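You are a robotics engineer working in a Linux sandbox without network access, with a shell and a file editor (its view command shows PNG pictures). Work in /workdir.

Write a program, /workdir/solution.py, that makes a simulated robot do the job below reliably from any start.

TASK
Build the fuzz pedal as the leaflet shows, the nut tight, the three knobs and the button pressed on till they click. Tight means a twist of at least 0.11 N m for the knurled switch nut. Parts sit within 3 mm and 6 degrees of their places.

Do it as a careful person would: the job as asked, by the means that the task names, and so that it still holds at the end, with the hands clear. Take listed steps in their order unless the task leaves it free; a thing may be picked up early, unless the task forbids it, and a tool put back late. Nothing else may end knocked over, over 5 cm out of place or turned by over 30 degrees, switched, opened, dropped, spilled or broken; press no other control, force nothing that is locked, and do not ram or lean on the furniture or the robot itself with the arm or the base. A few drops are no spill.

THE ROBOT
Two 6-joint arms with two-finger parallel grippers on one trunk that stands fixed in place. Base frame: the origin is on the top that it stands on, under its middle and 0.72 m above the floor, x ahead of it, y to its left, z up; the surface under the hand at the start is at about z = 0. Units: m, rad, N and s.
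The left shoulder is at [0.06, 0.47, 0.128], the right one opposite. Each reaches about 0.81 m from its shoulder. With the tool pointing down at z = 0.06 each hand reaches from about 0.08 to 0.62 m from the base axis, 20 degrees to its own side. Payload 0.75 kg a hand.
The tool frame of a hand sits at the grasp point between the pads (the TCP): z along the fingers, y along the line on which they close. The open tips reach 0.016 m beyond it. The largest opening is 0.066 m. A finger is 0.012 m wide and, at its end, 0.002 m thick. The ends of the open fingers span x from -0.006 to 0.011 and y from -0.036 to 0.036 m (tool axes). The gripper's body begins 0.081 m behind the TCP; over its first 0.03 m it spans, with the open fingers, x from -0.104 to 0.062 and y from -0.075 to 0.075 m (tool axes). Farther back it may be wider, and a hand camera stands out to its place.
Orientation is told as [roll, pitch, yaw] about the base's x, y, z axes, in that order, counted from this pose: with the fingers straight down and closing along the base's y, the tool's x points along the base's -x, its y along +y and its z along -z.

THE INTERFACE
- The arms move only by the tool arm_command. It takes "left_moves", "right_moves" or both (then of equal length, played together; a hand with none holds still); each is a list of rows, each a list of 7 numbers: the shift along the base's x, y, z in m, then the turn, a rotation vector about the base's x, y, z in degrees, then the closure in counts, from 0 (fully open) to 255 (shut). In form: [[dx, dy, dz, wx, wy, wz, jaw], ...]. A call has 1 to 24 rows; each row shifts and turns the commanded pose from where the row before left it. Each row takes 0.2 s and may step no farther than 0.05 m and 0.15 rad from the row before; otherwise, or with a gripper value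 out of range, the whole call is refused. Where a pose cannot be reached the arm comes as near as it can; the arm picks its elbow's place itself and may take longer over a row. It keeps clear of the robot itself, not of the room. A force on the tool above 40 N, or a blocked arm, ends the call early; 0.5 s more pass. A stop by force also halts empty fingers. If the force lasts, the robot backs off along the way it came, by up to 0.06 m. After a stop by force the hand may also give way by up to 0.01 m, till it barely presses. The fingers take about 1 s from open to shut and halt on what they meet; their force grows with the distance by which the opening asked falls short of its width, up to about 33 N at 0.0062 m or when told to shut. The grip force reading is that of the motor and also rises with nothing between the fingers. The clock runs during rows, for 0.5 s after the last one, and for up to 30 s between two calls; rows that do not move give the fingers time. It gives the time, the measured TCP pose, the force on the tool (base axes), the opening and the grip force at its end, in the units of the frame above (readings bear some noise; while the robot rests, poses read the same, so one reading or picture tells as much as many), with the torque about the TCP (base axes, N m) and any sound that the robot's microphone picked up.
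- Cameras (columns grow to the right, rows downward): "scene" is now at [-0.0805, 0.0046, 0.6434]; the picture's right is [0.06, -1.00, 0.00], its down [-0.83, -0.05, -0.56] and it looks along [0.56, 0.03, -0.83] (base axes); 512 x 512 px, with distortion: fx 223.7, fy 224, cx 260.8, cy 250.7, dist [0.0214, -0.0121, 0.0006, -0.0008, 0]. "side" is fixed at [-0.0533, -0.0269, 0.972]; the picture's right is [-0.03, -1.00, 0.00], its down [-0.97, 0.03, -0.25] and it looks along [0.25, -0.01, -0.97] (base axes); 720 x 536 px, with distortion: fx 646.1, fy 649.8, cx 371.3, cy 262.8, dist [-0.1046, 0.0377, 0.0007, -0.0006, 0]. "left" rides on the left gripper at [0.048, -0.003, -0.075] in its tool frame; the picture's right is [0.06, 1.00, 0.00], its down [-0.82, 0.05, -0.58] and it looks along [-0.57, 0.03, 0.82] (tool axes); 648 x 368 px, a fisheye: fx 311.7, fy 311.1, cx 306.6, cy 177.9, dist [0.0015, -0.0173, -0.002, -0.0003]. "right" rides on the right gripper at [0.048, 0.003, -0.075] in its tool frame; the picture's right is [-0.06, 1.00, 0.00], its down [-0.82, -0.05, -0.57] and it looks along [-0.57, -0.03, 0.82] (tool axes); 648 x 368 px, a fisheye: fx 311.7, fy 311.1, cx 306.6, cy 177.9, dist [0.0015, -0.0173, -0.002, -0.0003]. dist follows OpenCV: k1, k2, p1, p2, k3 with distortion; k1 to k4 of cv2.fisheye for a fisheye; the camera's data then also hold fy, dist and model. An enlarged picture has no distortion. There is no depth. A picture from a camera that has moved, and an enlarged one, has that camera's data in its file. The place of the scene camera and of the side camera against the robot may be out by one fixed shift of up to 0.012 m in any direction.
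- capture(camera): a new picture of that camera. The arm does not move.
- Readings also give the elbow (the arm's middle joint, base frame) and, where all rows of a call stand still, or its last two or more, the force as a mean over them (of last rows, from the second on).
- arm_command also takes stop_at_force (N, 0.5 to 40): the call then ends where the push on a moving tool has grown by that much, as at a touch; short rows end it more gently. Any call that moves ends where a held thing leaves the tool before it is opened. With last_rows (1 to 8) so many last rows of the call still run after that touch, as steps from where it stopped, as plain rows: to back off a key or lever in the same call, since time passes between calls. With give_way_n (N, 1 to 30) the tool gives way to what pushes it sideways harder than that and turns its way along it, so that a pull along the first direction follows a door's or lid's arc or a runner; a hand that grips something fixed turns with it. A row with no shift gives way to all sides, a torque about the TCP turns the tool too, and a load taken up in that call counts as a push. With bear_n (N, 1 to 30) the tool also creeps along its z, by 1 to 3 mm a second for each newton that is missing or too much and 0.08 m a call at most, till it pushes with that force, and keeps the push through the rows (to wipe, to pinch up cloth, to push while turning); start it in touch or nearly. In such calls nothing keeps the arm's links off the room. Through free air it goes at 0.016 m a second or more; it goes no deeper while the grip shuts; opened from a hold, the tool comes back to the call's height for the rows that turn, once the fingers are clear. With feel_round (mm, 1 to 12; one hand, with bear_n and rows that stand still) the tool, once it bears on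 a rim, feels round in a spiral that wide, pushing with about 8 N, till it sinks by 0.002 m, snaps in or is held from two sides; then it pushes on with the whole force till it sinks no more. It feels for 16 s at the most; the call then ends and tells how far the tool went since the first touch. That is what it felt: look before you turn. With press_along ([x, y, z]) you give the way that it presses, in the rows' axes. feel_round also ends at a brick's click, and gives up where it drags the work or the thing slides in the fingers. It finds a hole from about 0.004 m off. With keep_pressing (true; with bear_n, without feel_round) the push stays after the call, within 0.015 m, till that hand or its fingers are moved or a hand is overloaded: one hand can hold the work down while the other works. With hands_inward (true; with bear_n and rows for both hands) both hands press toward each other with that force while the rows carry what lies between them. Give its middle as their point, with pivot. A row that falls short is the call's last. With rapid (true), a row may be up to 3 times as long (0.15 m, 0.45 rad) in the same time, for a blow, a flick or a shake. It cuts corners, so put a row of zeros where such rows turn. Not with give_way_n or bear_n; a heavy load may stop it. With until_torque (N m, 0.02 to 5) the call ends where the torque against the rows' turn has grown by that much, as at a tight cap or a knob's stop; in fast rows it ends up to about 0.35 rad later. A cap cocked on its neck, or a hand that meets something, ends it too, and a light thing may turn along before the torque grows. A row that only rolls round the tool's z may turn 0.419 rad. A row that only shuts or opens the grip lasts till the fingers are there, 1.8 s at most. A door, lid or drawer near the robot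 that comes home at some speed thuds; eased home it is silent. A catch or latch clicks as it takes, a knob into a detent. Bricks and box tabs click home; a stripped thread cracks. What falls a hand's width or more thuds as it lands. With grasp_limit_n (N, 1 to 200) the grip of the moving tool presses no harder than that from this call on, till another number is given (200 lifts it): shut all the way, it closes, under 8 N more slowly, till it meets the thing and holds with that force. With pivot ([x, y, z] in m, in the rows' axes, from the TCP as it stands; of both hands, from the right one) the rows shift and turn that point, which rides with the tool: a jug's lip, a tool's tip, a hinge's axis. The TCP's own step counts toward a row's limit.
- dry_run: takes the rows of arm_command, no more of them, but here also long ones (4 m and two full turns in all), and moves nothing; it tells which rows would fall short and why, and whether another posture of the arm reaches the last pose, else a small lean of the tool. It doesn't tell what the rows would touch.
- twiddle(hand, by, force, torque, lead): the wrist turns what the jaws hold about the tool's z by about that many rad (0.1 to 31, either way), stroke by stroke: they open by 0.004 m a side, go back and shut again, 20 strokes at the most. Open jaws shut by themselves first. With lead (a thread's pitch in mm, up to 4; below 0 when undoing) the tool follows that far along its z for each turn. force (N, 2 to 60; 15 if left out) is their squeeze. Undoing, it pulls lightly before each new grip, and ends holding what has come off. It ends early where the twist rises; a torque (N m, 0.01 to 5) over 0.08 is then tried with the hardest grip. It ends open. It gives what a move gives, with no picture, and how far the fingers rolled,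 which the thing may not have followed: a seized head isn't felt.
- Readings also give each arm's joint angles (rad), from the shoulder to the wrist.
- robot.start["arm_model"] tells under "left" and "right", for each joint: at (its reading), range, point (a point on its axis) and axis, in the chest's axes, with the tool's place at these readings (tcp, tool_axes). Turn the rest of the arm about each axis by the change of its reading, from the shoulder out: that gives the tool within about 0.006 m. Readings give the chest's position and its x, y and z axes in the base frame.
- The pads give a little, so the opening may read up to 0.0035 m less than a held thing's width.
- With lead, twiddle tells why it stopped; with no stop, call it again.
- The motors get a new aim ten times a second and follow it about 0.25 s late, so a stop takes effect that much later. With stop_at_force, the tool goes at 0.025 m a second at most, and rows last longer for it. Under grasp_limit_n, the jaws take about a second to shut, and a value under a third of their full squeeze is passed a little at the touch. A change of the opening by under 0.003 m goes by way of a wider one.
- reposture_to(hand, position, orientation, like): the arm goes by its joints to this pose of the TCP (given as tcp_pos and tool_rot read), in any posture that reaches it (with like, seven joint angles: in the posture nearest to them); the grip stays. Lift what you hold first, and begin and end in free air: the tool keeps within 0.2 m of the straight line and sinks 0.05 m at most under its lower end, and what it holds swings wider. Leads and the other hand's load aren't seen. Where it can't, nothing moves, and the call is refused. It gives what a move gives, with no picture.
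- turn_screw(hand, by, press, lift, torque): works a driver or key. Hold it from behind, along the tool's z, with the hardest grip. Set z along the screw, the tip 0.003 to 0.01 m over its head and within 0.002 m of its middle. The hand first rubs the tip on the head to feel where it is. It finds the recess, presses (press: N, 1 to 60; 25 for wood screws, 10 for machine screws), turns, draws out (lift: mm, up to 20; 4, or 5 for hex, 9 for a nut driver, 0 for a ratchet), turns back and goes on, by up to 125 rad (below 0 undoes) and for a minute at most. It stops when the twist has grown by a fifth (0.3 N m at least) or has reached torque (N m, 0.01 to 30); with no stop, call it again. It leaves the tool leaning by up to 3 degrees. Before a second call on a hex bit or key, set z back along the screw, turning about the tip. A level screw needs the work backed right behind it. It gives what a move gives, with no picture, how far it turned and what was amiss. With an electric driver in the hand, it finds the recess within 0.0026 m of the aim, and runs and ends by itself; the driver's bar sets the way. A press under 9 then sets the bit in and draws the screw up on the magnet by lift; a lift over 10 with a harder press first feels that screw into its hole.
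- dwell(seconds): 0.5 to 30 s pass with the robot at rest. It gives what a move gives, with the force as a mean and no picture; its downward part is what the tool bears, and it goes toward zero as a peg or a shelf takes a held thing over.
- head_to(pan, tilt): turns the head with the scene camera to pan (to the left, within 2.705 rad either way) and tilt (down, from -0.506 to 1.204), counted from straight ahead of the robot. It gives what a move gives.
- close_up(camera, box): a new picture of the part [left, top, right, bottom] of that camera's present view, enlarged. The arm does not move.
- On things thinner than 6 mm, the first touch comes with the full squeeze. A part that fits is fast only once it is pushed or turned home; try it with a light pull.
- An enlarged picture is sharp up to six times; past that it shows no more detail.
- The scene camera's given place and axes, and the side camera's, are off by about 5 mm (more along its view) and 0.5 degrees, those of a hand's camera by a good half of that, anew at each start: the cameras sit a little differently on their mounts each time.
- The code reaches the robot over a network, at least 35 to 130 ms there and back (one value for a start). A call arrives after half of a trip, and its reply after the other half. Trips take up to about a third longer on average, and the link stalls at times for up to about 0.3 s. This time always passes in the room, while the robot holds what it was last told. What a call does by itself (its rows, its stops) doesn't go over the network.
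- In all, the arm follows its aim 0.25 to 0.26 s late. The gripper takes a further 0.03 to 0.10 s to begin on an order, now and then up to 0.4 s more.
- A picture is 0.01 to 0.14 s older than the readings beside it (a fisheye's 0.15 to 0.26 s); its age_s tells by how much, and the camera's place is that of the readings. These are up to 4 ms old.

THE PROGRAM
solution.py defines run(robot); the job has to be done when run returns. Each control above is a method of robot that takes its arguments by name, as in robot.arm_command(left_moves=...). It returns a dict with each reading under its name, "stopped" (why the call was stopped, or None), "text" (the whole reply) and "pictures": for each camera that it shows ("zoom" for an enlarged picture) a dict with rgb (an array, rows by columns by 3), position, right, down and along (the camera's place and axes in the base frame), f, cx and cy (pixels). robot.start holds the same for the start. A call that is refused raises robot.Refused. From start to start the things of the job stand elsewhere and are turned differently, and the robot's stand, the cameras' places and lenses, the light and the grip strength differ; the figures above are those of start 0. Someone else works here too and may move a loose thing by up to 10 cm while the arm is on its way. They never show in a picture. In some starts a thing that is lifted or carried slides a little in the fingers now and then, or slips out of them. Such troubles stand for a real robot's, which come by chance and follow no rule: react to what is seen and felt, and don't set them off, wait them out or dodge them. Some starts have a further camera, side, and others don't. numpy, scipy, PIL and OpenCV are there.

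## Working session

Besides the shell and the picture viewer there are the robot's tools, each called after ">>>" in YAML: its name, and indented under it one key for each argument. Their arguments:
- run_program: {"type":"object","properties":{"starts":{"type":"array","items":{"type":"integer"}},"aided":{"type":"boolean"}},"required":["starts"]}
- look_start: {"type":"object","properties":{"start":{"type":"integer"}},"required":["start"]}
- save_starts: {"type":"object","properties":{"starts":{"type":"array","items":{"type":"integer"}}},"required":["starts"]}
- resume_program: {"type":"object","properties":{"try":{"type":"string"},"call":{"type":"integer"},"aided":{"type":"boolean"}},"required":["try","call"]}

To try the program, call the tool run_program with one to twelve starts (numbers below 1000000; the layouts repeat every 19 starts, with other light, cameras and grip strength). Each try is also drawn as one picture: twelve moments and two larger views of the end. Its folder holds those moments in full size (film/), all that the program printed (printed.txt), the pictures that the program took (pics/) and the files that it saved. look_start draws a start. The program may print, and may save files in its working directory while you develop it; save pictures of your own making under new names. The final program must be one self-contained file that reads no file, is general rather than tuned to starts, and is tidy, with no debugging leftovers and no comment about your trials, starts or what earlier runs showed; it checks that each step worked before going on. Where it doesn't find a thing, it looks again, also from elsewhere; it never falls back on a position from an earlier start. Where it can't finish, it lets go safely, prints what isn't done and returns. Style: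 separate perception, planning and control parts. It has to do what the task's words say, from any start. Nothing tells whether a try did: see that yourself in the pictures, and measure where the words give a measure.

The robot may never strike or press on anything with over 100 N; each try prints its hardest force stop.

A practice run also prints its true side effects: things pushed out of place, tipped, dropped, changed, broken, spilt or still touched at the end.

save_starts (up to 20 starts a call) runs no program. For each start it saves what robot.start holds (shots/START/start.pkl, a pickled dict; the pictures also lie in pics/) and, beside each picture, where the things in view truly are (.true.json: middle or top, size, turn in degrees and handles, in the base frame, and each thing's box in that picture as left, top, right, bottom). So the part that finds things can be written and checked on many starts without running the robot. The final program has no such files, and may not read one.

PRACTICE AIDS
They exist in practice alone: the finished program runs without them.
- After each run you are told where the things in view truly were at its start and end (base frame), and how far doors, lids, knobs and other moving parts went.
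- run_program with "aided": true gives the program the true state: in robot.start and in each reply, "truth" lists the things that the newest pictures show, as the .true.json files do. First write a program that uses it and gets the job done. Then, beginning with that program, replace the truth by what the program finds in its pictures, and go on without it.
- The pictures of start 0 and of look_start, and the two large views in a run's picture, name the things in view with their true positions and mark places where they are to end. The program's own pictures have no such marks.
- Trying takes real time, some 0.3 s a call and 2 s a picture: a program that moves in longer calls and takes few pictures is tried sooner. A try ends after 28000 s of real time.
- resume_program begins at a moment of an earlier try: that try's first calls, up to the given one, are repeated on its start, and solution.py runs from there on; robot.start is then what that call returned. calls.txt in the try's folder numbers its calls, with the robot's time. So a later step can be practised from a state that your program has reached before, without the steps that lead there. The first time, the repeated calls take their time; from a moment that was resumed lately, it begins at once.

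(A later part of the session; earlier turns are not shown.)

```bash
cd /workdir && cat src/60_grasps.py src/70_arm.py
```

```text
# ======================================================================================
# Planning: grasps and places
# ======================================================================================

LEANS = (0, 10, -10, 20, -20, 30, -30, 45, -45, 135, -135)


@dataclass
class Goal:
    frame: np.ndarray       # a pose in which to set a part down
    cost: float = 0.0
    is_seat: bool = False


@dataclass
class Grasp:
    hand: str
    tool: np.ndarray        # the tool's pose in the part's frame
    width: float            # of the part between the pads (mm)
    opening: float          # of the fingers on the way in (mm)
    cost: float


def backed(tool, distance):
    return tool @ pose((0, 0, -distance))


def gripping_pose(grip, turn, lean):
    return pose(np.array(grip.centre) * MM, rot(turn * DEG * EZ) @ DOWN @ rot(lean * DEG * EY)) @ pose(-PADS)


def lean_cost(tool):
    return (np.arccos(np.clip(-tool[2, 2], -1, 1)) / (20 * DEG)) ** 2


def stance_cost(room, chain, tool, opening, lift):
    """How awkward it is to stand at this tool pose and to leave it by `lift`; inf where it cannot be."""
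    raised = chain.posture(shifted(tool, lift))
    angles = None if raised is None else chain.posture(tool, raised)
    if angles is None:
        return np.inf
    gap = min(room.arm_gap(chain, posture, hand_balls(opening)) for posture in (angles, (angles + raised) / 2, raised))
    if gap < -1.5 * MM:
        return np.inf
    return (lean_cost(tool) + (max(1.5 - angles[2], 0) / 0.25) ** 2 + (max(6 * MM - gap, 0) / (2.5 * MM)) ** 2
            + 12 * (gap < 1 * MM) + 0.05 * angles[5] ** 2 + 10 * max(abs(angles[5]) - 2.5, 0))


def choose_stance(belief, tools, opening, handicaps, without=()):
    """The cost, hand and tool pose of the handiest stance among these; `handicaps` gives a cost for each hand."""
    room = Room(belief, without)
    options = [(handicap + stance_cost(room, belief.true_chain(hand), tool, opening, 0.03 * EZ), hand, tool)
               for hand, handicap in handicaps.items() for tool in tools]
    return min(options, key=lambda entry: entry[0])


def lookouts(point):
    """Tool poses from which the hand's camera has a point in the middle of its picture."""
    return [backed(pose(point, rot(turn * DEG * EZ) @ DOWN @ rot(lean * DEG * EY)), 0.085)
            for turn in range(0, 360, 45) for lean in (0, 25, -25)]


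def choose_goal(room, chain, in_part, width, goals, known, limit=np.inf):
    """The cost of the handiest goal for a part that is held so, and that goal; `known` keeps the stances tried."""
    best = (limit, None)
    for goal in goals:
        tool = goal.frame @ in_part
        if goal.cost + lean_cost(tool) < best[0] and lean_cost(tool) < (3 if goal.is_seat else 8):
            key = (id(chain), width, *np.round(tool[:3].ravel(), 4) + 0.0)
            if key not in known:
                known[key] = stance_cost(room, chain, tool, min(width + 5, FULL_OPENING), 0.06 * EZ)
            best = min(best, (goal.cost + known[key], goal), key=lambda entry: entry[0])
    return best


def choose_grasp(belief, name, goals, handicaps, failed):
    """The handiest grasp that both takes the part from where it lies and sets it at one of the goals, or None.

    `handicaps` gives a cost for each hand; `failed` lists the grasps of this part that went wrong.
    """
    lying, room, known = belief.pose(name), Room(belief, [name]), {}
    chains = {hand: belief.true_chain(hand) for hand in handicaps}
    best = Grasp(None, None, 0, 0, 50)
    for lean, hand, grip in itertools.product(LEANS, handicaps, PARTS[name].grips):
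        for turn in grip.turns:
            in_part = gripping_pose(grip, turn, lean)
            tool = lying @ in_part
            least = min(goal.cost + lean_cost(goal.frame @ in_part) for goal in goals)
            extra = handicaps[hand] + grip.cost + sum(3 for other in failed if other.hand == hand and np.abs(other.tool - in_part).max() < 0.4)
            for spare, cost in ((14, extra), (8, extra + 1), (5, extra + 4)):
                if cost + lean_cost(tool) + least < best.cost and lean_cost(tool) < 8:
                    opening = min(grip.width + spare, FULL_OPENING)
                    cost += stance_cost(room, chains[hand], tool, opening, -0.05 * tool[:3, 2])
                    setting, goal = choose_goal(room, chains[hand], in_part, grip.width, goals, known, best.cost - cost)
                    if goal is not None:
                        best = Grasp(hand, in_part, grip.width, opening, cost + setting)
    return best if best.hand else None


def place_cost(belief, room, name, frame):
    """How poor a place this is for a part (far from a shoulder, near the post, hemmed in), and its clearance."""
    spots = apply(frame, np.array([(*SWITCH, 0), (*SHAFTS["red"], 0), (*SHAFTS["cream"], 0)] if name == "base" else [(0, 0, 0)]) * MM)
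    near, far = sorted(np.hypot(*(spots - chain.points[0])[:, :2].T).max() for chain in belief.chains.values())
    if name == "base":      # what only the far hand reaches can be passed across by way of the mat
        far = min(far, 0.585)
    from_post = np.hypot(*spots[:, :2].T) - (0.18, 0.15, 0.15)[:len(spots)]
    headroom = room.gap(pose(), np.array([(*spot[:2], 0.2, radius) for spot, radius in zip(spots, (0.11, 0.08, 0.08))]))
    gap = room.gap(frame, load_balls(PARTS[name].shape, pose()))
    shortfalls = (near - 0.52) / 0.02, (far - 0.52) / 0.02, -from_post.min() / 0.012, (0.01 - headroom) / 0.01, (0.028 - gap) / 0.009
    return (np.maximum(shortfalls, 0) ** 2).sum(), gap


def free_places(belief, name, count):
    """The best places on the open mat where the hands can get at a part, as goals."""
    room, goals = Room(belief, [name, *belief.riders(name)]), []
    turns = range(0, 360, 30) if name == "base" else (0, 45, 90, 135) if name in LARGE else (0,)
    for x, y in itertools.product(np.arange(0.125, 0.37, 0.015), np.arange(-0.18, 0.181, 0.015)):
        if room.gap(pose((x, y, 0)), np.zeros((1, 4))) > 0.015:
            for frame in spun(pose((x, y, 0)), turns):
                cost, gap = place_cost(belief, room, name, frame)
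                goals.append(Goal(frame, cost + 5 * np.hypot(x - 0.2, y) + 100 * (gap < 7 * MM)))
    return sorted(goals, key=lambda goal: goal.cost)[:count]


# ======================================================================================
# Control: one arm
# ======================================================================================

class Trouble(Exception):
    """A step did not go as planned."""


class Friction:
    """Learns how far each joint rests off its aim: by a sag, and by a drag against its last turn."""

    USUAL = np.array([2.5, 11, 6, 2.8, 3.2, 2.5]) * 1e-3

    def __init__(self, sag):
        self.sag, self.drag = sag, self.USUAL.copy()
        self.doubt = np.array([np.diag([0.01, 0.25 * drag]) ** 2 for drag in self.USUAL])

    def unsettle(self):
        self.doubt[:, 0, 0] += (0.5 * self.USUAL) ** 2

    def learn(self, leads, turned, sense):
        """Take in a move: the aims' leads over the joints at its end, their turns, and the way each was last driven."""
        far = np.abs(turned).max()
        self.doubt += np.array([np.diag([1e-6 + (0.015 * far) ** 2, (0.02 * drag) ** 2]) for drag in self.USUAL])
        if far < 0.06:
            sense = np.sign(turned) * (np.abs(turned) > 1e-3)
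        stuck = np.sign(leads - self.sag) * (np.abs(leads - self.sag) > self.drag)
        for joint, side in enumerate(np.where(sense == 0, stuck, sense)):
            if side:
                reach = self.doubt[joint] @ (1, side)
                gain = reach / (reach @ (1, side) + 2.5e-3 ** 2)
                change = gain * (leads[joint] - self.sag[joint] - side * self.drag[joint])
                self.sag[joint] += change[0]
                self.drag[joint] = np.clip(self.drag[joint] + change[1], 0.5 * self.USUAL[joint], 2.5 * self.USUAL[joint])
                self.doubt[joint] -= np.outer(gain, reach)


class Arm:
    """Moves one hand to poses of the belief, allowing for the friction in its joints."""

    SMALLEST = np.array([0.5, 1.5, 1.2, 1.2, 1.5, 1.2]) * 1e-3      # lesser turns of a joint are left out
    TOUCH = 2.5                                                     # N
    GIVE = 0.5 * MM                                                 # of the arm, for each newton on the hand

    def __init__(self, robot, belief, hand):
        self.robot, self.belief, self.hand = robot, belief, hand
        self.chain = Chain(robot.start, hand)
        belief.add_arm(hand, self.chain, self.read_angles(robot.start))
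        self.camera = HandCamera(robot, belief, hand)
        self.aim = self.first_aim()
        self.friction = Friction(self.aim - self.angles)
        self.opening, self.held_width = FULL_OPENING, 0.0
        self.has_clicked = False            # whether a click was heard since the hand set to work on its part
        self.knocks = 0                     # how often it has run into something
        self.free_strains = [2.0] * 3       # what the shoulder's torque has read on ways down through free air
        self.note(robot.start)

    @property
    def angles(self):
        return self.belief.angles[self.hand]

    @property
    def tool(self):
        return self.belief.pose(self.hand)

    @property
    def load(self):
        return next((name for name in PARTS if self.belief.parent.get(name) == self.hand), None)

    def has_lost_hold(self):
        return self.load is not None and self.width < self.held_width - 5

    def first_aim(self):
        """What the joints are told at the start: the hand sags from a pose that points straight down."""
        tool, slopes = self.chain.jacobian(self.angles)
        told = pose(tool[:3, 3] + 9 * MM * EZ, DOWN if np.abs(tool[:3, :3] - DOWN).max() < 0.05 else tool[:3, :3])
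        weights = np.array([1, 1, 1, 10, 10, 10])       # a stretched arm cannot have both, and the turn matters more
        slopes, error = weights[:, None] * slopes, weights * offset(tool, told)
        return self.angles + np.linalg.solve(slopes.T @ slopes + 0.05 ** 2 * np.eye(6), slopes.T @ error)

    def square_push(self):
        """The way to drive the hand so that the soft joints push straight down rather than outward."""
        tool, points, axes = self.chain.links(self.angles)
        swings = np.cross(axes, tool[:3, 3] - points)[:3]
        return unit(-swings[:, 2] * (1, 2, 1) @ swings)       # the shoulder gives twice as much as the elbow

    def crept(self, force, way):
        """What the joints are told after the robot has let the hand creep this way till it bears with this force."""
        tool, slopes = self.chain.jacobian(self.aim)
        rising = tool[2, :3] @ slopes[:3]
        lead = rising @ (self.aim - self.angles - self.friction.sag)
        depth = lead + np.abs(rising) @ self.friction.drag + (force + 5) * self.GIVE
        return self.aim - depth / way[2] * np.linalg.solve(slopes, np.r_[way @ tool[:3, :3], 0, 0, 0])

    def read_angles(self, reply):
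        rough = np.array(reply[self.hand + "_joint angles"])[self.chain.used]
        fine = self.chain.solve(read_pose(reply, self.hand), rough)
        return fine if fine is not None and np.abs(fine - rough).max() < 0.02 else rough

    def note(self, reply):
        self.reply, self.width = reply, reply[self.hand + "_gripper_width"] / MM
        self.force, self.torque = np.array(reply[self.hand + "_force"]), np.array(reply[self.hand + "_torque"])
        self.has_clicked |= any(sound in reply.get("text", "").partition("heard:")[2] for sound in ("snap", "click"))
        self.belief.shapes[self.hand] = finger_shape(FULL_OPENING if self.width > 65.3 else round(self.width, 1))
        self.belief.arm_moved(self.hand, self.read_angles(reply))

    def strain(self):
        """The torque with which the shoulder bears down, friction included, and its lever."""
        tool, points, axes = self.chain.links(self.angles)
        swing = np.cross(axes[1], tool[:3, 3] - points[1])
        return np.sign(swing[2]) * (swing @ self.force + axes[1] @ self.torque), max(abs(swing[2]), 0.1)

    @property
    def push(self):
        """The force with which the hand presses down on something."""
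        torque, lever = self.strain()
        return (torque - np.percentile(self.free_strains, 85)) / lever

    def send(self, aims, still=0, sense=np.zeros(6), **options):
        """One call through these aims for the joints; returns why it was stopped, if it was."""
        jaw = float(np.clip(255 * (1 - self.opening / FULL_OPENING), 0, 255))
        frames, before = [self.chain.forward(angles) for angles in (self.aim, *aims)], self.angles
        rows = [[*(b[:3, 3] - a[:3, 3]).tolist(), *(rotvec(b[:3, :3] @ a[:3, :3].T) / DEG).tolist(), jaw]
                for a, b in zip(frames, frames[1:])] + [[0.0] * 6 + [jaw]] * still
        self.note(self.robot.arm_command(**{self.hand + "_moves": rows}, **options))
        self.aim = aims[-1] if len(aims) else self.aim
        stopped = self.reply["stopped"] or ("out of reach" if "out of reach" in self.reply["text"] else None)
        if stopped or "bear_n" in options:
            self.aim = self.angles.copy() if stopped else self.crept(options["bear_n"], options.get("press_along", -EZ))
            self.friction.unsettle()
        elif len(aims):
            if sense[1] > 0 and frames[0][2, 3] - frames[-1][2, 3] > 0.012 and (self.angles - before)[1] > 0.01:
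                self.free_strains.append(self.strain()[0])
            if self.push < self.TOUCH or np.abs(self.angles - before).max() > 0.1:
                self.friction.learn(self.aim - self.angles, self.angles - before, sense)
        return stopped

    def follow(self, postures, speed=0.18):
        """Go through the postures, starting and stopping gently."""
        path = np.array([self.angles, *postures])
        frames = [self.chain.forward(angles) for angles in path]
        steps = np.array([offset(a, b) for a, b in zip(frames, frames[1:])])
        rows = np.maximum(np.linalg.norm(steps[:, :3], axis=1) / (0.2 * speed), np.linalg.norm(steps[:, 3:], axis=1) / 0.125)
        along = np.r_[0, np.cumsum(rows + 1e-9)]
        calls, before, sense = int(np.ceil(along[-1] / 19)), self.angles, np.zeros(6)
        for call in range(calls):
            count = int(np.ceil(along[-1] / calls)) + 2 * (along[-1] > 0.5)
            pace = np.minimum(1, np.minimum(np.arange(1, count + 1), np.arange(count, 0, -1)) / 3 + 0.2)
            aims = []
            for mark in (call + np.cumsum(pace) / pace.sum()) * along[-1] / calls:
                angles = np.array([np.interp(mark, along, joint) for joint in path.T])
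                turning = np.abs(angles - before) > self.SMALLEST
                sense, before = np.where(turning, np.sign(angles - before), sense), np.where(turning, angles, before)
                aims.append(angles + self.friction.sag + sense * self.friction.drag)
            stopped = self.send(aims, 2 * (call == calls - 1), sense)
            if stopped:
                self.knocks += "force" in stopped
                raise Trouble(f"the {self.hand} hand was {stopped}")
            if self.has_lost_hold():
                raise Trouble(f"the {PARTS[self.load].label} is slipping")

    def balls(self):
        balls = hand_balls(round(self.width))
        if self.load is None:
            return balls
        return np.vstack([balls, load_balls(self.belief.shapes[self.load], self.belief.pose(self.load, self.hand))])

    def way_to(self, *targets):
        """Postures that lead through free air to a tool pose (of several, the first that has room round it), or None."""
        chain, room, balls = self.belief.true_chain(self.hand), Room(self.belief), self.balls()
        ends = [end for end in map(chain.posture, targets) if end is not None]
        for end in sorted(ends, key=lambda end: -min(room.arm_gap(chain, end, balls), 0.012)):
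            postures = route(room, chain, self.angles, end, balls)
            if postures is not None:
                return postures
        return None

    def travel(self, *targets):
        postures = self.way_to(*targets)
        if postures is None:
            raise Trouble(f"the {self.hand} hand has no free way")
        self.follow(postures)

    def check_near(self, target, distance):
        """Short moves are not checked for clearance, so none may be long."""
        miss = self.miss(target)
        if np.linalg.norm(miss[:3]) > distance or np.linalg.norm(miss[3:]) > 40 * DEG:
            raise Trouble(f"the {self.hand} hand is far from where it should be")

    def glide(self, target, speed=0.06):
        """Go straight to a tool pose nearby."""
        self.check_near(target, 0.15)
        chain = self.belief.true_chain(self.hand)
        end = chain.solve(target, self.angles)
        postures = None if end is None else chain.line(self.angles, end)
        if postures is None:
            raise Trouble(f"the {self.hand} hand cannot reach")
        self.follow(postures, speed)

    def withdraw(self, shift):
        """Go straight back from the work by this shift, or by as much of it as leaves the hand's body clear."""
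        chain, room = self.belief.true_chain(self.hand), Room(self.belief)
        least = min(room.arm_gap(chain, self.angles, HAND_BALLS), 3 * MM) - 1 * MM
        for share in (1, 0.75, 0.5, 0.25):
            end = chain.solve(shifted(self.tool, share * shift), self.angles)
            if end is not None and room.arm_gap(chain, end, HAND_BALLS) > least:
                self.glide(shifted(self.tool, share * shift), 0.08)
                return

    def edge_away(self):
        """Take the hand back or to its own side, whichever way leads best away from what is near it."""
        room, side = Room(self.belief), 1 if self.hand == "left" else -1
        if room.gap(self.tool, HAND_BALLS) < 0.03:
            ways = [0.08 * rot(side * turn * DEG * EZ) @ EX for turn in range(180, 89, -15)]
            way = max(ways, key=lambda way: sum(room.gap(shifted(self.tool, share * way), HAND_BALLS, 0.1) for share in (0.2, 0.5, 1)))
            self.glide(shifted(self.tool, way))

    def ease(self):
        """Stop pressing, without moving."""
        self.send([self.angles + self.friction.sag], still=1)

    def bear(self, force, **options):
        """Press straight down with this force."""
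        self.send([], still=10, bear_n=force, press_along=[0, 0, -1], **options)

    def miss(self, target):
        """The shift of the pads and the turn, both in base axes, that would bring the tool to the target."""
        tool = self.tool
        return np.r_[apply(target, PADS) - apply(tool, PADS), rotvec(target[:3, :3] @ tool[:3, :3].T)]

    def settle(self, target, across=0.8 * MM, height=2.0 * MM, angle=1.2 * DEG, tries=8):
        """Correct the tool's pose till it is this near the target; returns whether it already was.

        The demand eases with each try. The shoulder has by far the most friction, so it is not
        turned back where the other joints can do the work.
        """
        self.check_near(target, 0.06)
        allowed = np.array([across, across, height, angle, angle, angle])
        for attempt in range(tries):
            error = self.miss(target) / allowed
            if max(np.hypot(*error[:2]), abs(error[2]), np.linalg.norm(error[3:])) < 1 + 0.06 * attempt:
                return attempt == 0
            tool, points, axes = self.belief.true_chain(self.hand).links(self.angles)
            slopes = np.c_[np.cross(axes, apply(tool, PADS) - points), axes].T / allowed[:, None]
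            step = np.linalg.lstsq(slopes, error, rcond=None)[0]
            others = np.linalg.lstsq(slopes * (1, 0, 1, 1, 1, 1), error, rcond=None)[0]
            if step[1] < 0 and np.linalg.norm(slopes @ others - error) < 0.8:
                step = others
            self.follow([self.angles + step], 0.06)
        return False

    def roll(self, angle, step=0.4, **options):
        """Turn the last joint alone; a positive angle is clockwise for one who looks along the fingers."""
        sense = np.sign(self.chain.jacobian(self.angles)[1][5, 5])
        count = int(np.ceil(abs(angle) / step))
        turns = sense * angle * np.arange(1, count + 1) / count
        return self.send([self.aim + (0, 0, 0, 0, 0, turn) for turn in turns], **options)

    def wind_back(self):
        """Turn the last joint anticlockwise till it is near its stop."""
        sense = np.sign(self.chain.jacobian(self.angles)[1][5, 5])
        if abs(sense * self.angles[5] + 2.75) > 0.1:
            self.roll(-2.75 - sense * self.angles[5])

    def set_jaws(self, opening, **options):
        self.opening = opening
        self.send([], still=1, **options)
```

```bash
cd /workdir && sed -n 1,330p src/80_steps.py
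```

```text
# ======================================================================================
# Control: the job
# ======================================================================================

class Job:
    """Builds the pedal one small step at a time, each chosen from what is now believed."""

    PITCH = 1.0 * MM        # of the switch's thread
    ROUND_NUT = 34          # mm, the opening with which the fingers come down round the nut

    def __init__(self, robot):
        self.robot, self.belief = robot, Belief()
        self.arms = {hand: Arm(robot, self.belief, hand) for hand in HANDS}
        self.arm = self.arms["left"]        # the arm at work; the other one is parked
        self.survey = None
        self.done, self.failed_grasps = set(), {name: [] for name in PARTS}
        self.survey_due = False             # whether the table is not as it was last seen
        self.has_bearings = False           # whether it is known how the arms truly stand
        self.nut_ways = []                  # the last estimates of how far the nut has still to go down
        self.short_strokes = 0              # how many strokes running have found the nut fast
        self.bearing = 16                   # N, with which the pedal is held down while the nut is tightened
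        fixtures = {"post": (pillar((40, 30, 700)), (0, 0, 0)), "post's foot": (pillar((48, 0, 30)), (0, 0, 0))}
        for hand, arm in self.arms.items():
            shoulder = arm.chain.points[0] * (1, 1, 0)
            fixtures[hand + " foot"] = pillar((115, 0, 20), (80, 20, 190)), shoulder
            fixtures[hand + " guard"] = pillar((135, 0, 20), (93, 20, 190)), shoulder     # the robot keeps out of this
        for name, (shape, place) in fixtures.items():
            self.belief.shapes[name] = shape
            self.belief.place(name, None, pose(place), spread(0.1 * MM, 0.01 * DEG))

    def remaining(self):
        return [name for name in PARTS if name not in self.done]

    def build(self):
        """Go on till the pedal is built or one part has taken too many steps."""
        troubles, steps, troubled = 0, 0, False
        while self.remaining() and steps < 16:
            name = self.remaining()[0]
            try:
                if troubled:
                    self.recover(troubles)
                troubled = False
                self.advance(name)
            except (Trouble, self.robot.Refused) as trouble:
                print(f"{trouble}; trying again")
                troubles, troubled = troubles + 1, True
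            troubles, steps = (0, 0) if name in self.done else (troubles, steps + 1)

    def let_go(self):
        """Set down whatever is still held, and take the hand away."""
        arm = self.arm
        for _ in range(3):
            try:
                self.get_clear()
                if arm.load:
                    self.set_down(arm.load, self.as_it_hangs(arm.load), anyhow=True)
                self.park(arm)
                return
            except (Trouble, self.robot.Refused) as trouble:
                print(trouble)

    def advance(self, name):
        """Do whatever the next part now needs."""
        knocks = sum(arm.knocks for arm in self.arms.values())
        self.belief.berth = (25 * (not self.has_bearings) + 10 * min(knocks, 2)) * MM
        if self.survey is None:
            self.clear_view()
            self.take_stock()
        elif self.arm.load:
            self.deliver(self.arm.load)
        elif not self.has_bearings:
            self.get_bearings()
        elif name not in self.belief.shapes or "base" not in self.belief.shapes:
            self.search(name if "base" in self.belief.shapes else "base")
        elif name == "base":
            self.prepare_base()
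        elif self.belief.parent[name] != "base":
            self.pick(name)
        elif name == "nut":
            self.screw_nut()
        elif name in CLICKING:
            self.press_home(name)

    # ---- keeping track of things

    def park(self, arm):
        arm.travel(pose((0.27, (1 if arm.hand == "left" else -1) * 0.44, 0.2), DOWN))

    def clear_view(self):
        """From the start: draw each hand back, away from what hangs over the table, and park it."""
        Survey(self.robot, self.belief).find_microphone(np.arange(0.36, 0.53, 0.04), 25, least=0.21)
        for hand, arm in self.arms.items():
            side = 1 if hand == "left" else -1
            arm.edge_away()
            _, y, z = arm.tool[:3, 3]
            if side * y < 0.33:
                arm.travel(pose((0.2, side * min(side * y, 0.3), z), DOWN))
                arm.travel(pose((0.2, side * 0.3, 0.2), DOWN))
            self.park(arm)

    def take_stock(self):
        """Find the whole table anew, forgetting what was learnt of how the arms stand."""
        belief, mistaken = self.belief, self.survey.mistaken if self.survey else []
        for hand, arm in self.arms.items():
            belief.add_arm(hand, arm.chain, arm.angles)
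        for name in PARTS:
            if belief.parent.get(name) is None:
                belief.shapes.pop(name, None)
        self.survey, self.has_bearings, self.survey_due = Survey(self.robot, belief, mistaken), False, False
        table = self.survey.table_map()
        self.survey.furnish(table)
        self.survey.update(table)

    def get_bearings(self):
        """Each hand looks at a large thing, which shows how the arm truly stands, provided that the thing lay still."""
        belief, seen = self.belief, set()
        marks = [name for name in ("base", "board", "battery", "shell") if name in belief.shapes and belief.parent[name] is None]
        for hand in HANDS if marks else ():
            stances = [(*self.lookout(name, {hand: 2 * marks.index(name)}), name) for name in marks]
            cost, _, tool, name = min(stances, key=lambda entry: entry[0])
            if cost < 50:
                self.use(hand).travel(tool)
                self.look_over(name)
                seen.add(name)
        self.park(self.arm)
        self.survey.update(self.survey.table_map())
        self.has_bearings = True
        if seen & self.survey.rough:
            self.take_stock()

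    def lookout(self, name, handicaps):
        """The cost, hand and tool pose of the handiest stance for a look at a part."""
        middle = apply(self.belief.pose(name), self.belief.shapes[name].middle()) + 0.012 * EZ
        return choose_stance(self.belief, lookouts(middle), FULL_OPENING, handicaps)

    def look_over(self, name):
        """Look at a large part that lies on the table, or at the pedal."""
        if name == "base" and "shell" in self.belief.riders("base"):
            self.find_pedal("button")
            self.survey.rough.discard("base")
        else:
            self.inspect(name)
        if name == "base" and tilt_of(self.belief.pose("base")) < 7 * DEG:
            self.lies_flat("base")

    def use(self, hand):
        if self.arm.hand != hand:
            self.park(self.arm)
        self.arm = self.arms[hand]
        return self.arm

    def forget(self, name, why):
        """Give up the believed place of a part; returns the trouble to raise."""
        self.belief.attach(name, None)
        self.belief.shapes.pop(name, None)
        self.done.discard(name)
        return Trouble(f"the {PARTS[name].label} {why}")

    def get_clear(self):
        """Lift the hand off the work, with the part if it still holds one."""
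        arm = self.arm
        arm.ease()
        if arm.load in CLICKING and arm.has_clicked:
            self.done.add(arm.load)
            self.release(arm.load, "base")
        elif arm.has_lost_hold():
            print(self.forget(arm.load, "has left the fingers"))
        if not arm.load:
            arm.set_jaws(min(max(arm.opening, arm.width + 8), FULL_OPENING))
        if arm.tool[2, 3] < 0.12:
            arm.withdraw(0.05 * EZ)

    def recover(self, troubles):
        """After any trouble: get the hand clear and survey the table again; after several, doubt everything."""
        if self.survey is None:
            return
        self.get_clear()
        if (troubles % 3 == 0 or not self.has_bearings) and not self.arm.load:
            self.park(self.arm)
            self.take_stock()
        elif self.survey_due or not self.arm.load:
            self.park(self.arm)
            self.survey.update(self.survey.table_map())
            self.survey_due = False
        if "base" in self.belief.shapes and "shell" not in self.done and self.base_lies_badly():
            self.done.discard("base")

    def search(self, name):
        """Look for a part with each hand's camera in turn and, last of all, where it belongs on the pedal."""
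        may_be_on = name in SMALL and not self.survey.mistakes_at(name, self.seat(name)[:3, 3])
        self.survey.mistaken.clear()
        stations = (0.25, 0.45, 30), (0.3, 0.25, 45), (0.2, 0.08, 45), (0.2, 0.15, 135), (0.22, 0.25, 170)
        for hand, (x, y, turn) in itertools.product(sorted(HANDS, key=self.handicaps(1).get), stations):
            arm = self.use(hand)
            postures = arm.way_to(ready_pose(hand, x, y, 0.17, turn))
            if postures is not None:
                arm.follow(postures)
                u, v = arm.camera.centre
                view = arm.camera.close_up([u - 200, 0, u + 200, v + 25])       # the part that the fingers leave free
                self.survey.update(TableMap([view], self.belief.pose(arm.camera.name)), arm.camera.name)
            if name in self.belief.shapes:
                return
        if not may_be_on:
            raise Trouble(f"the {PARTS[name].label} is nowhere to be seen")
        self.belief.shapes[name] = plain_shape(name)
        self.belief.place(name, "base", shifted(seat_of(name), 4 * MM * EZ), spread(3 * MM, 8 * DEG))
        self.belief.attach(name, None)
        self.survey.rough.add(name)

    def inspect(self, name):
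        """Look at a loose part from close by."""
        camera = self.arm.camera
        if camera.finger_sightings < 2:
            camera.find_fingers()
        if name in self.survey.rough or not camera.look(name):
            if not camera.recognise(name):
                self.survey.mistaken.append((name, self.belief.pose(name)[:3, 3] * (1, 1, 0)))
                raise self.forget(name, "is not where it was seen")
            self.survey.rough.discard(name)

    def watch(self, name):
        """Look at a part that the hand holds, nears or has just let go, which may have shifted; returns whether it was seen."""
        arm = self.arm
        if arm.camera.look(name, (spread(0.5 * MM, 1.5 * DEG), spread(3 * MM, 8 * DEG))):
            return True
        return name == arm.load and arm.camera.find_among(name, swung(arm.tool, self.belief.pose(name)))

    def watch_pedal(self, name):
        """Look at what shows where a part belongs on the pedal, which may have been pushed."""
        belief, camera = self.belief, self.arm.camera
        covered = belief.parent.get("shell") == "base"
        for loose in ("shell", "board") if covered else ():
            belief.loosen(loose, sliding(0.2))
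        outside = "shell" if covered else "board" if name == "shell" else "base"
        seen = camera.look(outside, (sliding(1), sliding(6), spread(4 * MM, 4 * DEG)), "base")
        if covered and not seen:
            seen = camera.find_among("shell", turned_about_switch(belief.pose("shell")), "base")
        if outside != "base":
            inside = camera.look("board" if name in SHAFTS else "switch", [sliding(0.2 if seen else 2)], "base")
            seen = seen or (inside and not covered)
        return seen

    def find_pedal(self, name):
        if not self.watch_pedal(name):
            self.belief.shapes.pop("base")
            self.survey_due = True
            raise Trouble("the pedal is not where it was seen")

    def lies_flat(self, name, under=None, height=0.0):
        information = np.diag(np.array([0, 0, 1 / (0.4 * MM), 1 / (0.2 * DEG), 1 / (0.2 * DEG), 0]) ** 2)
        self.belief.observe(name, under, shifted(levelled(self.belief.pose(name, under)), height * EZ), information)

    # ---- taking and setting down

    def base_lies_badly(self):
        belief = self.belief
        cost = place_cost(belief, Room(belief, ["base", *belief.riders("base")]), "base", belief.pose("base"))[0]
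        return tilt_of(belief.pose("base")) > 7 * DEG or (cost > 2 and cost > free_places(belief, "base", 1)[0].cost + 2.5)

    def prepare_base(self):
        """Leave the base where it is if both hands can work on it there, else take it up."""
        belief = self.belief
        if self.base_lies_badly():
            self.pick("base")
            return
        for hand in sorted(HANDS, key=self.handicaps(1).get):
            cost, _, tool = self.lookout("base", {hand: 0})
            if cost < 10:
                self.use(hand).travel(tool)
                self.look_over("base")
                if self.base_lies_badly():
                    return
        belief.shapes["switch"] = switch_shape(Shape(0.8))
        belief.place("switch", "base", pose(), spread(0.05 * MM, 0.05 * DEG))
        self.done.add("base")

    def seat(self, name):
        """Where a part belongs."""
        if name in SHAFTS:
            return self.belief.pose("board") @ inverse(seat_of("board")) @ seat_of(name)
        return self.belief.pose("base") @ seat_of(name)

    def goals(self, name):
        """Where a part may be set down: its seat if its turn has come, or else a place on the mat for a new grip."""
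        if name == "base":
            return free_places(self.belief, name, 12)
        part, tilt = PARTS[name], tilt_of(self.belief.pose(name))
        goals = []
        if name == self.remaining()[0] and "base" in self.belief.shapes and tilt < 40 * DEG:
            any_turn = part.round or (name in SHAFTS and name in self.survey.rough)
            seat = shifted(self.seat(name), (name in RINGS) * part.stops[-1][0] * MM * EZ)
            goals += [Goal(frame, 0, True) for frame in spun(seat, range(0, 360, 15) if any_turn else (0,))]
        for place in free_places(self.belief, name, 2):
            turned = spun(place.frame, range(0, 360, 180 if name in LARGE else 45))
            goals += [Goal(frame, 7 + place.cost) for frame in turned]
            if tilt > 110 * DEG:        # it is turned back in two goes, by way of its side
                sides = [resting(name, 90), resting(name, -90)] if name in LARGE else spun(resting(name, 90), range(0, 360, 45))
                goals += [Goal(frame @ side, 12 + place.cost) for frame in turned for side in sides]
        return goals

    def handicaps(self, other_hand_cost):
        return {hand: other_hand_cost * (hand != self.arm.hand) for hand in HANDS}

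    def plan_grasp(self, name, other_hand_cost):
        return choose_grasp(self.belief, name, self.goals(name), self.handicaps(other_hand_cost), self.failed_grasps[name])

    def pick(self, name):
        belief = self.belief
        grasp = self.plan_grasp(name, 0.2)
        for _ in range(2):
            if grasp is None:
                _, hand, *tools = self.lookout(name, self.handicaps(0.2))
            else:
                hand, tools = grasp.hand, [backed(belief.pose(name) @ grasp.tool, back) for back in (0.075, 0.06, 0.045)]
            self.use(hand).opening = FULL_OPENING if grasp is None else grasp.opening
            with self.trying(name, grasp):
                self.arm.travel(*tools)
                self.inspect(name)
                if name not in ("base", *CLICKING) and name == self.remaining()[0] and self.take_as_placed(name):
                    return
                grasp = self.plan_grasp(name, 2.0)
                if grasp is None:
                    raise self.forget(name, "cannot be taken as it seems to lie")
            if grasp.hand == hand:
                break
        with self.trying(name, grasp):
            self.take(name, grasp)

    @contextlib.contextmanager
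    def trying(self, name, grasp):
```

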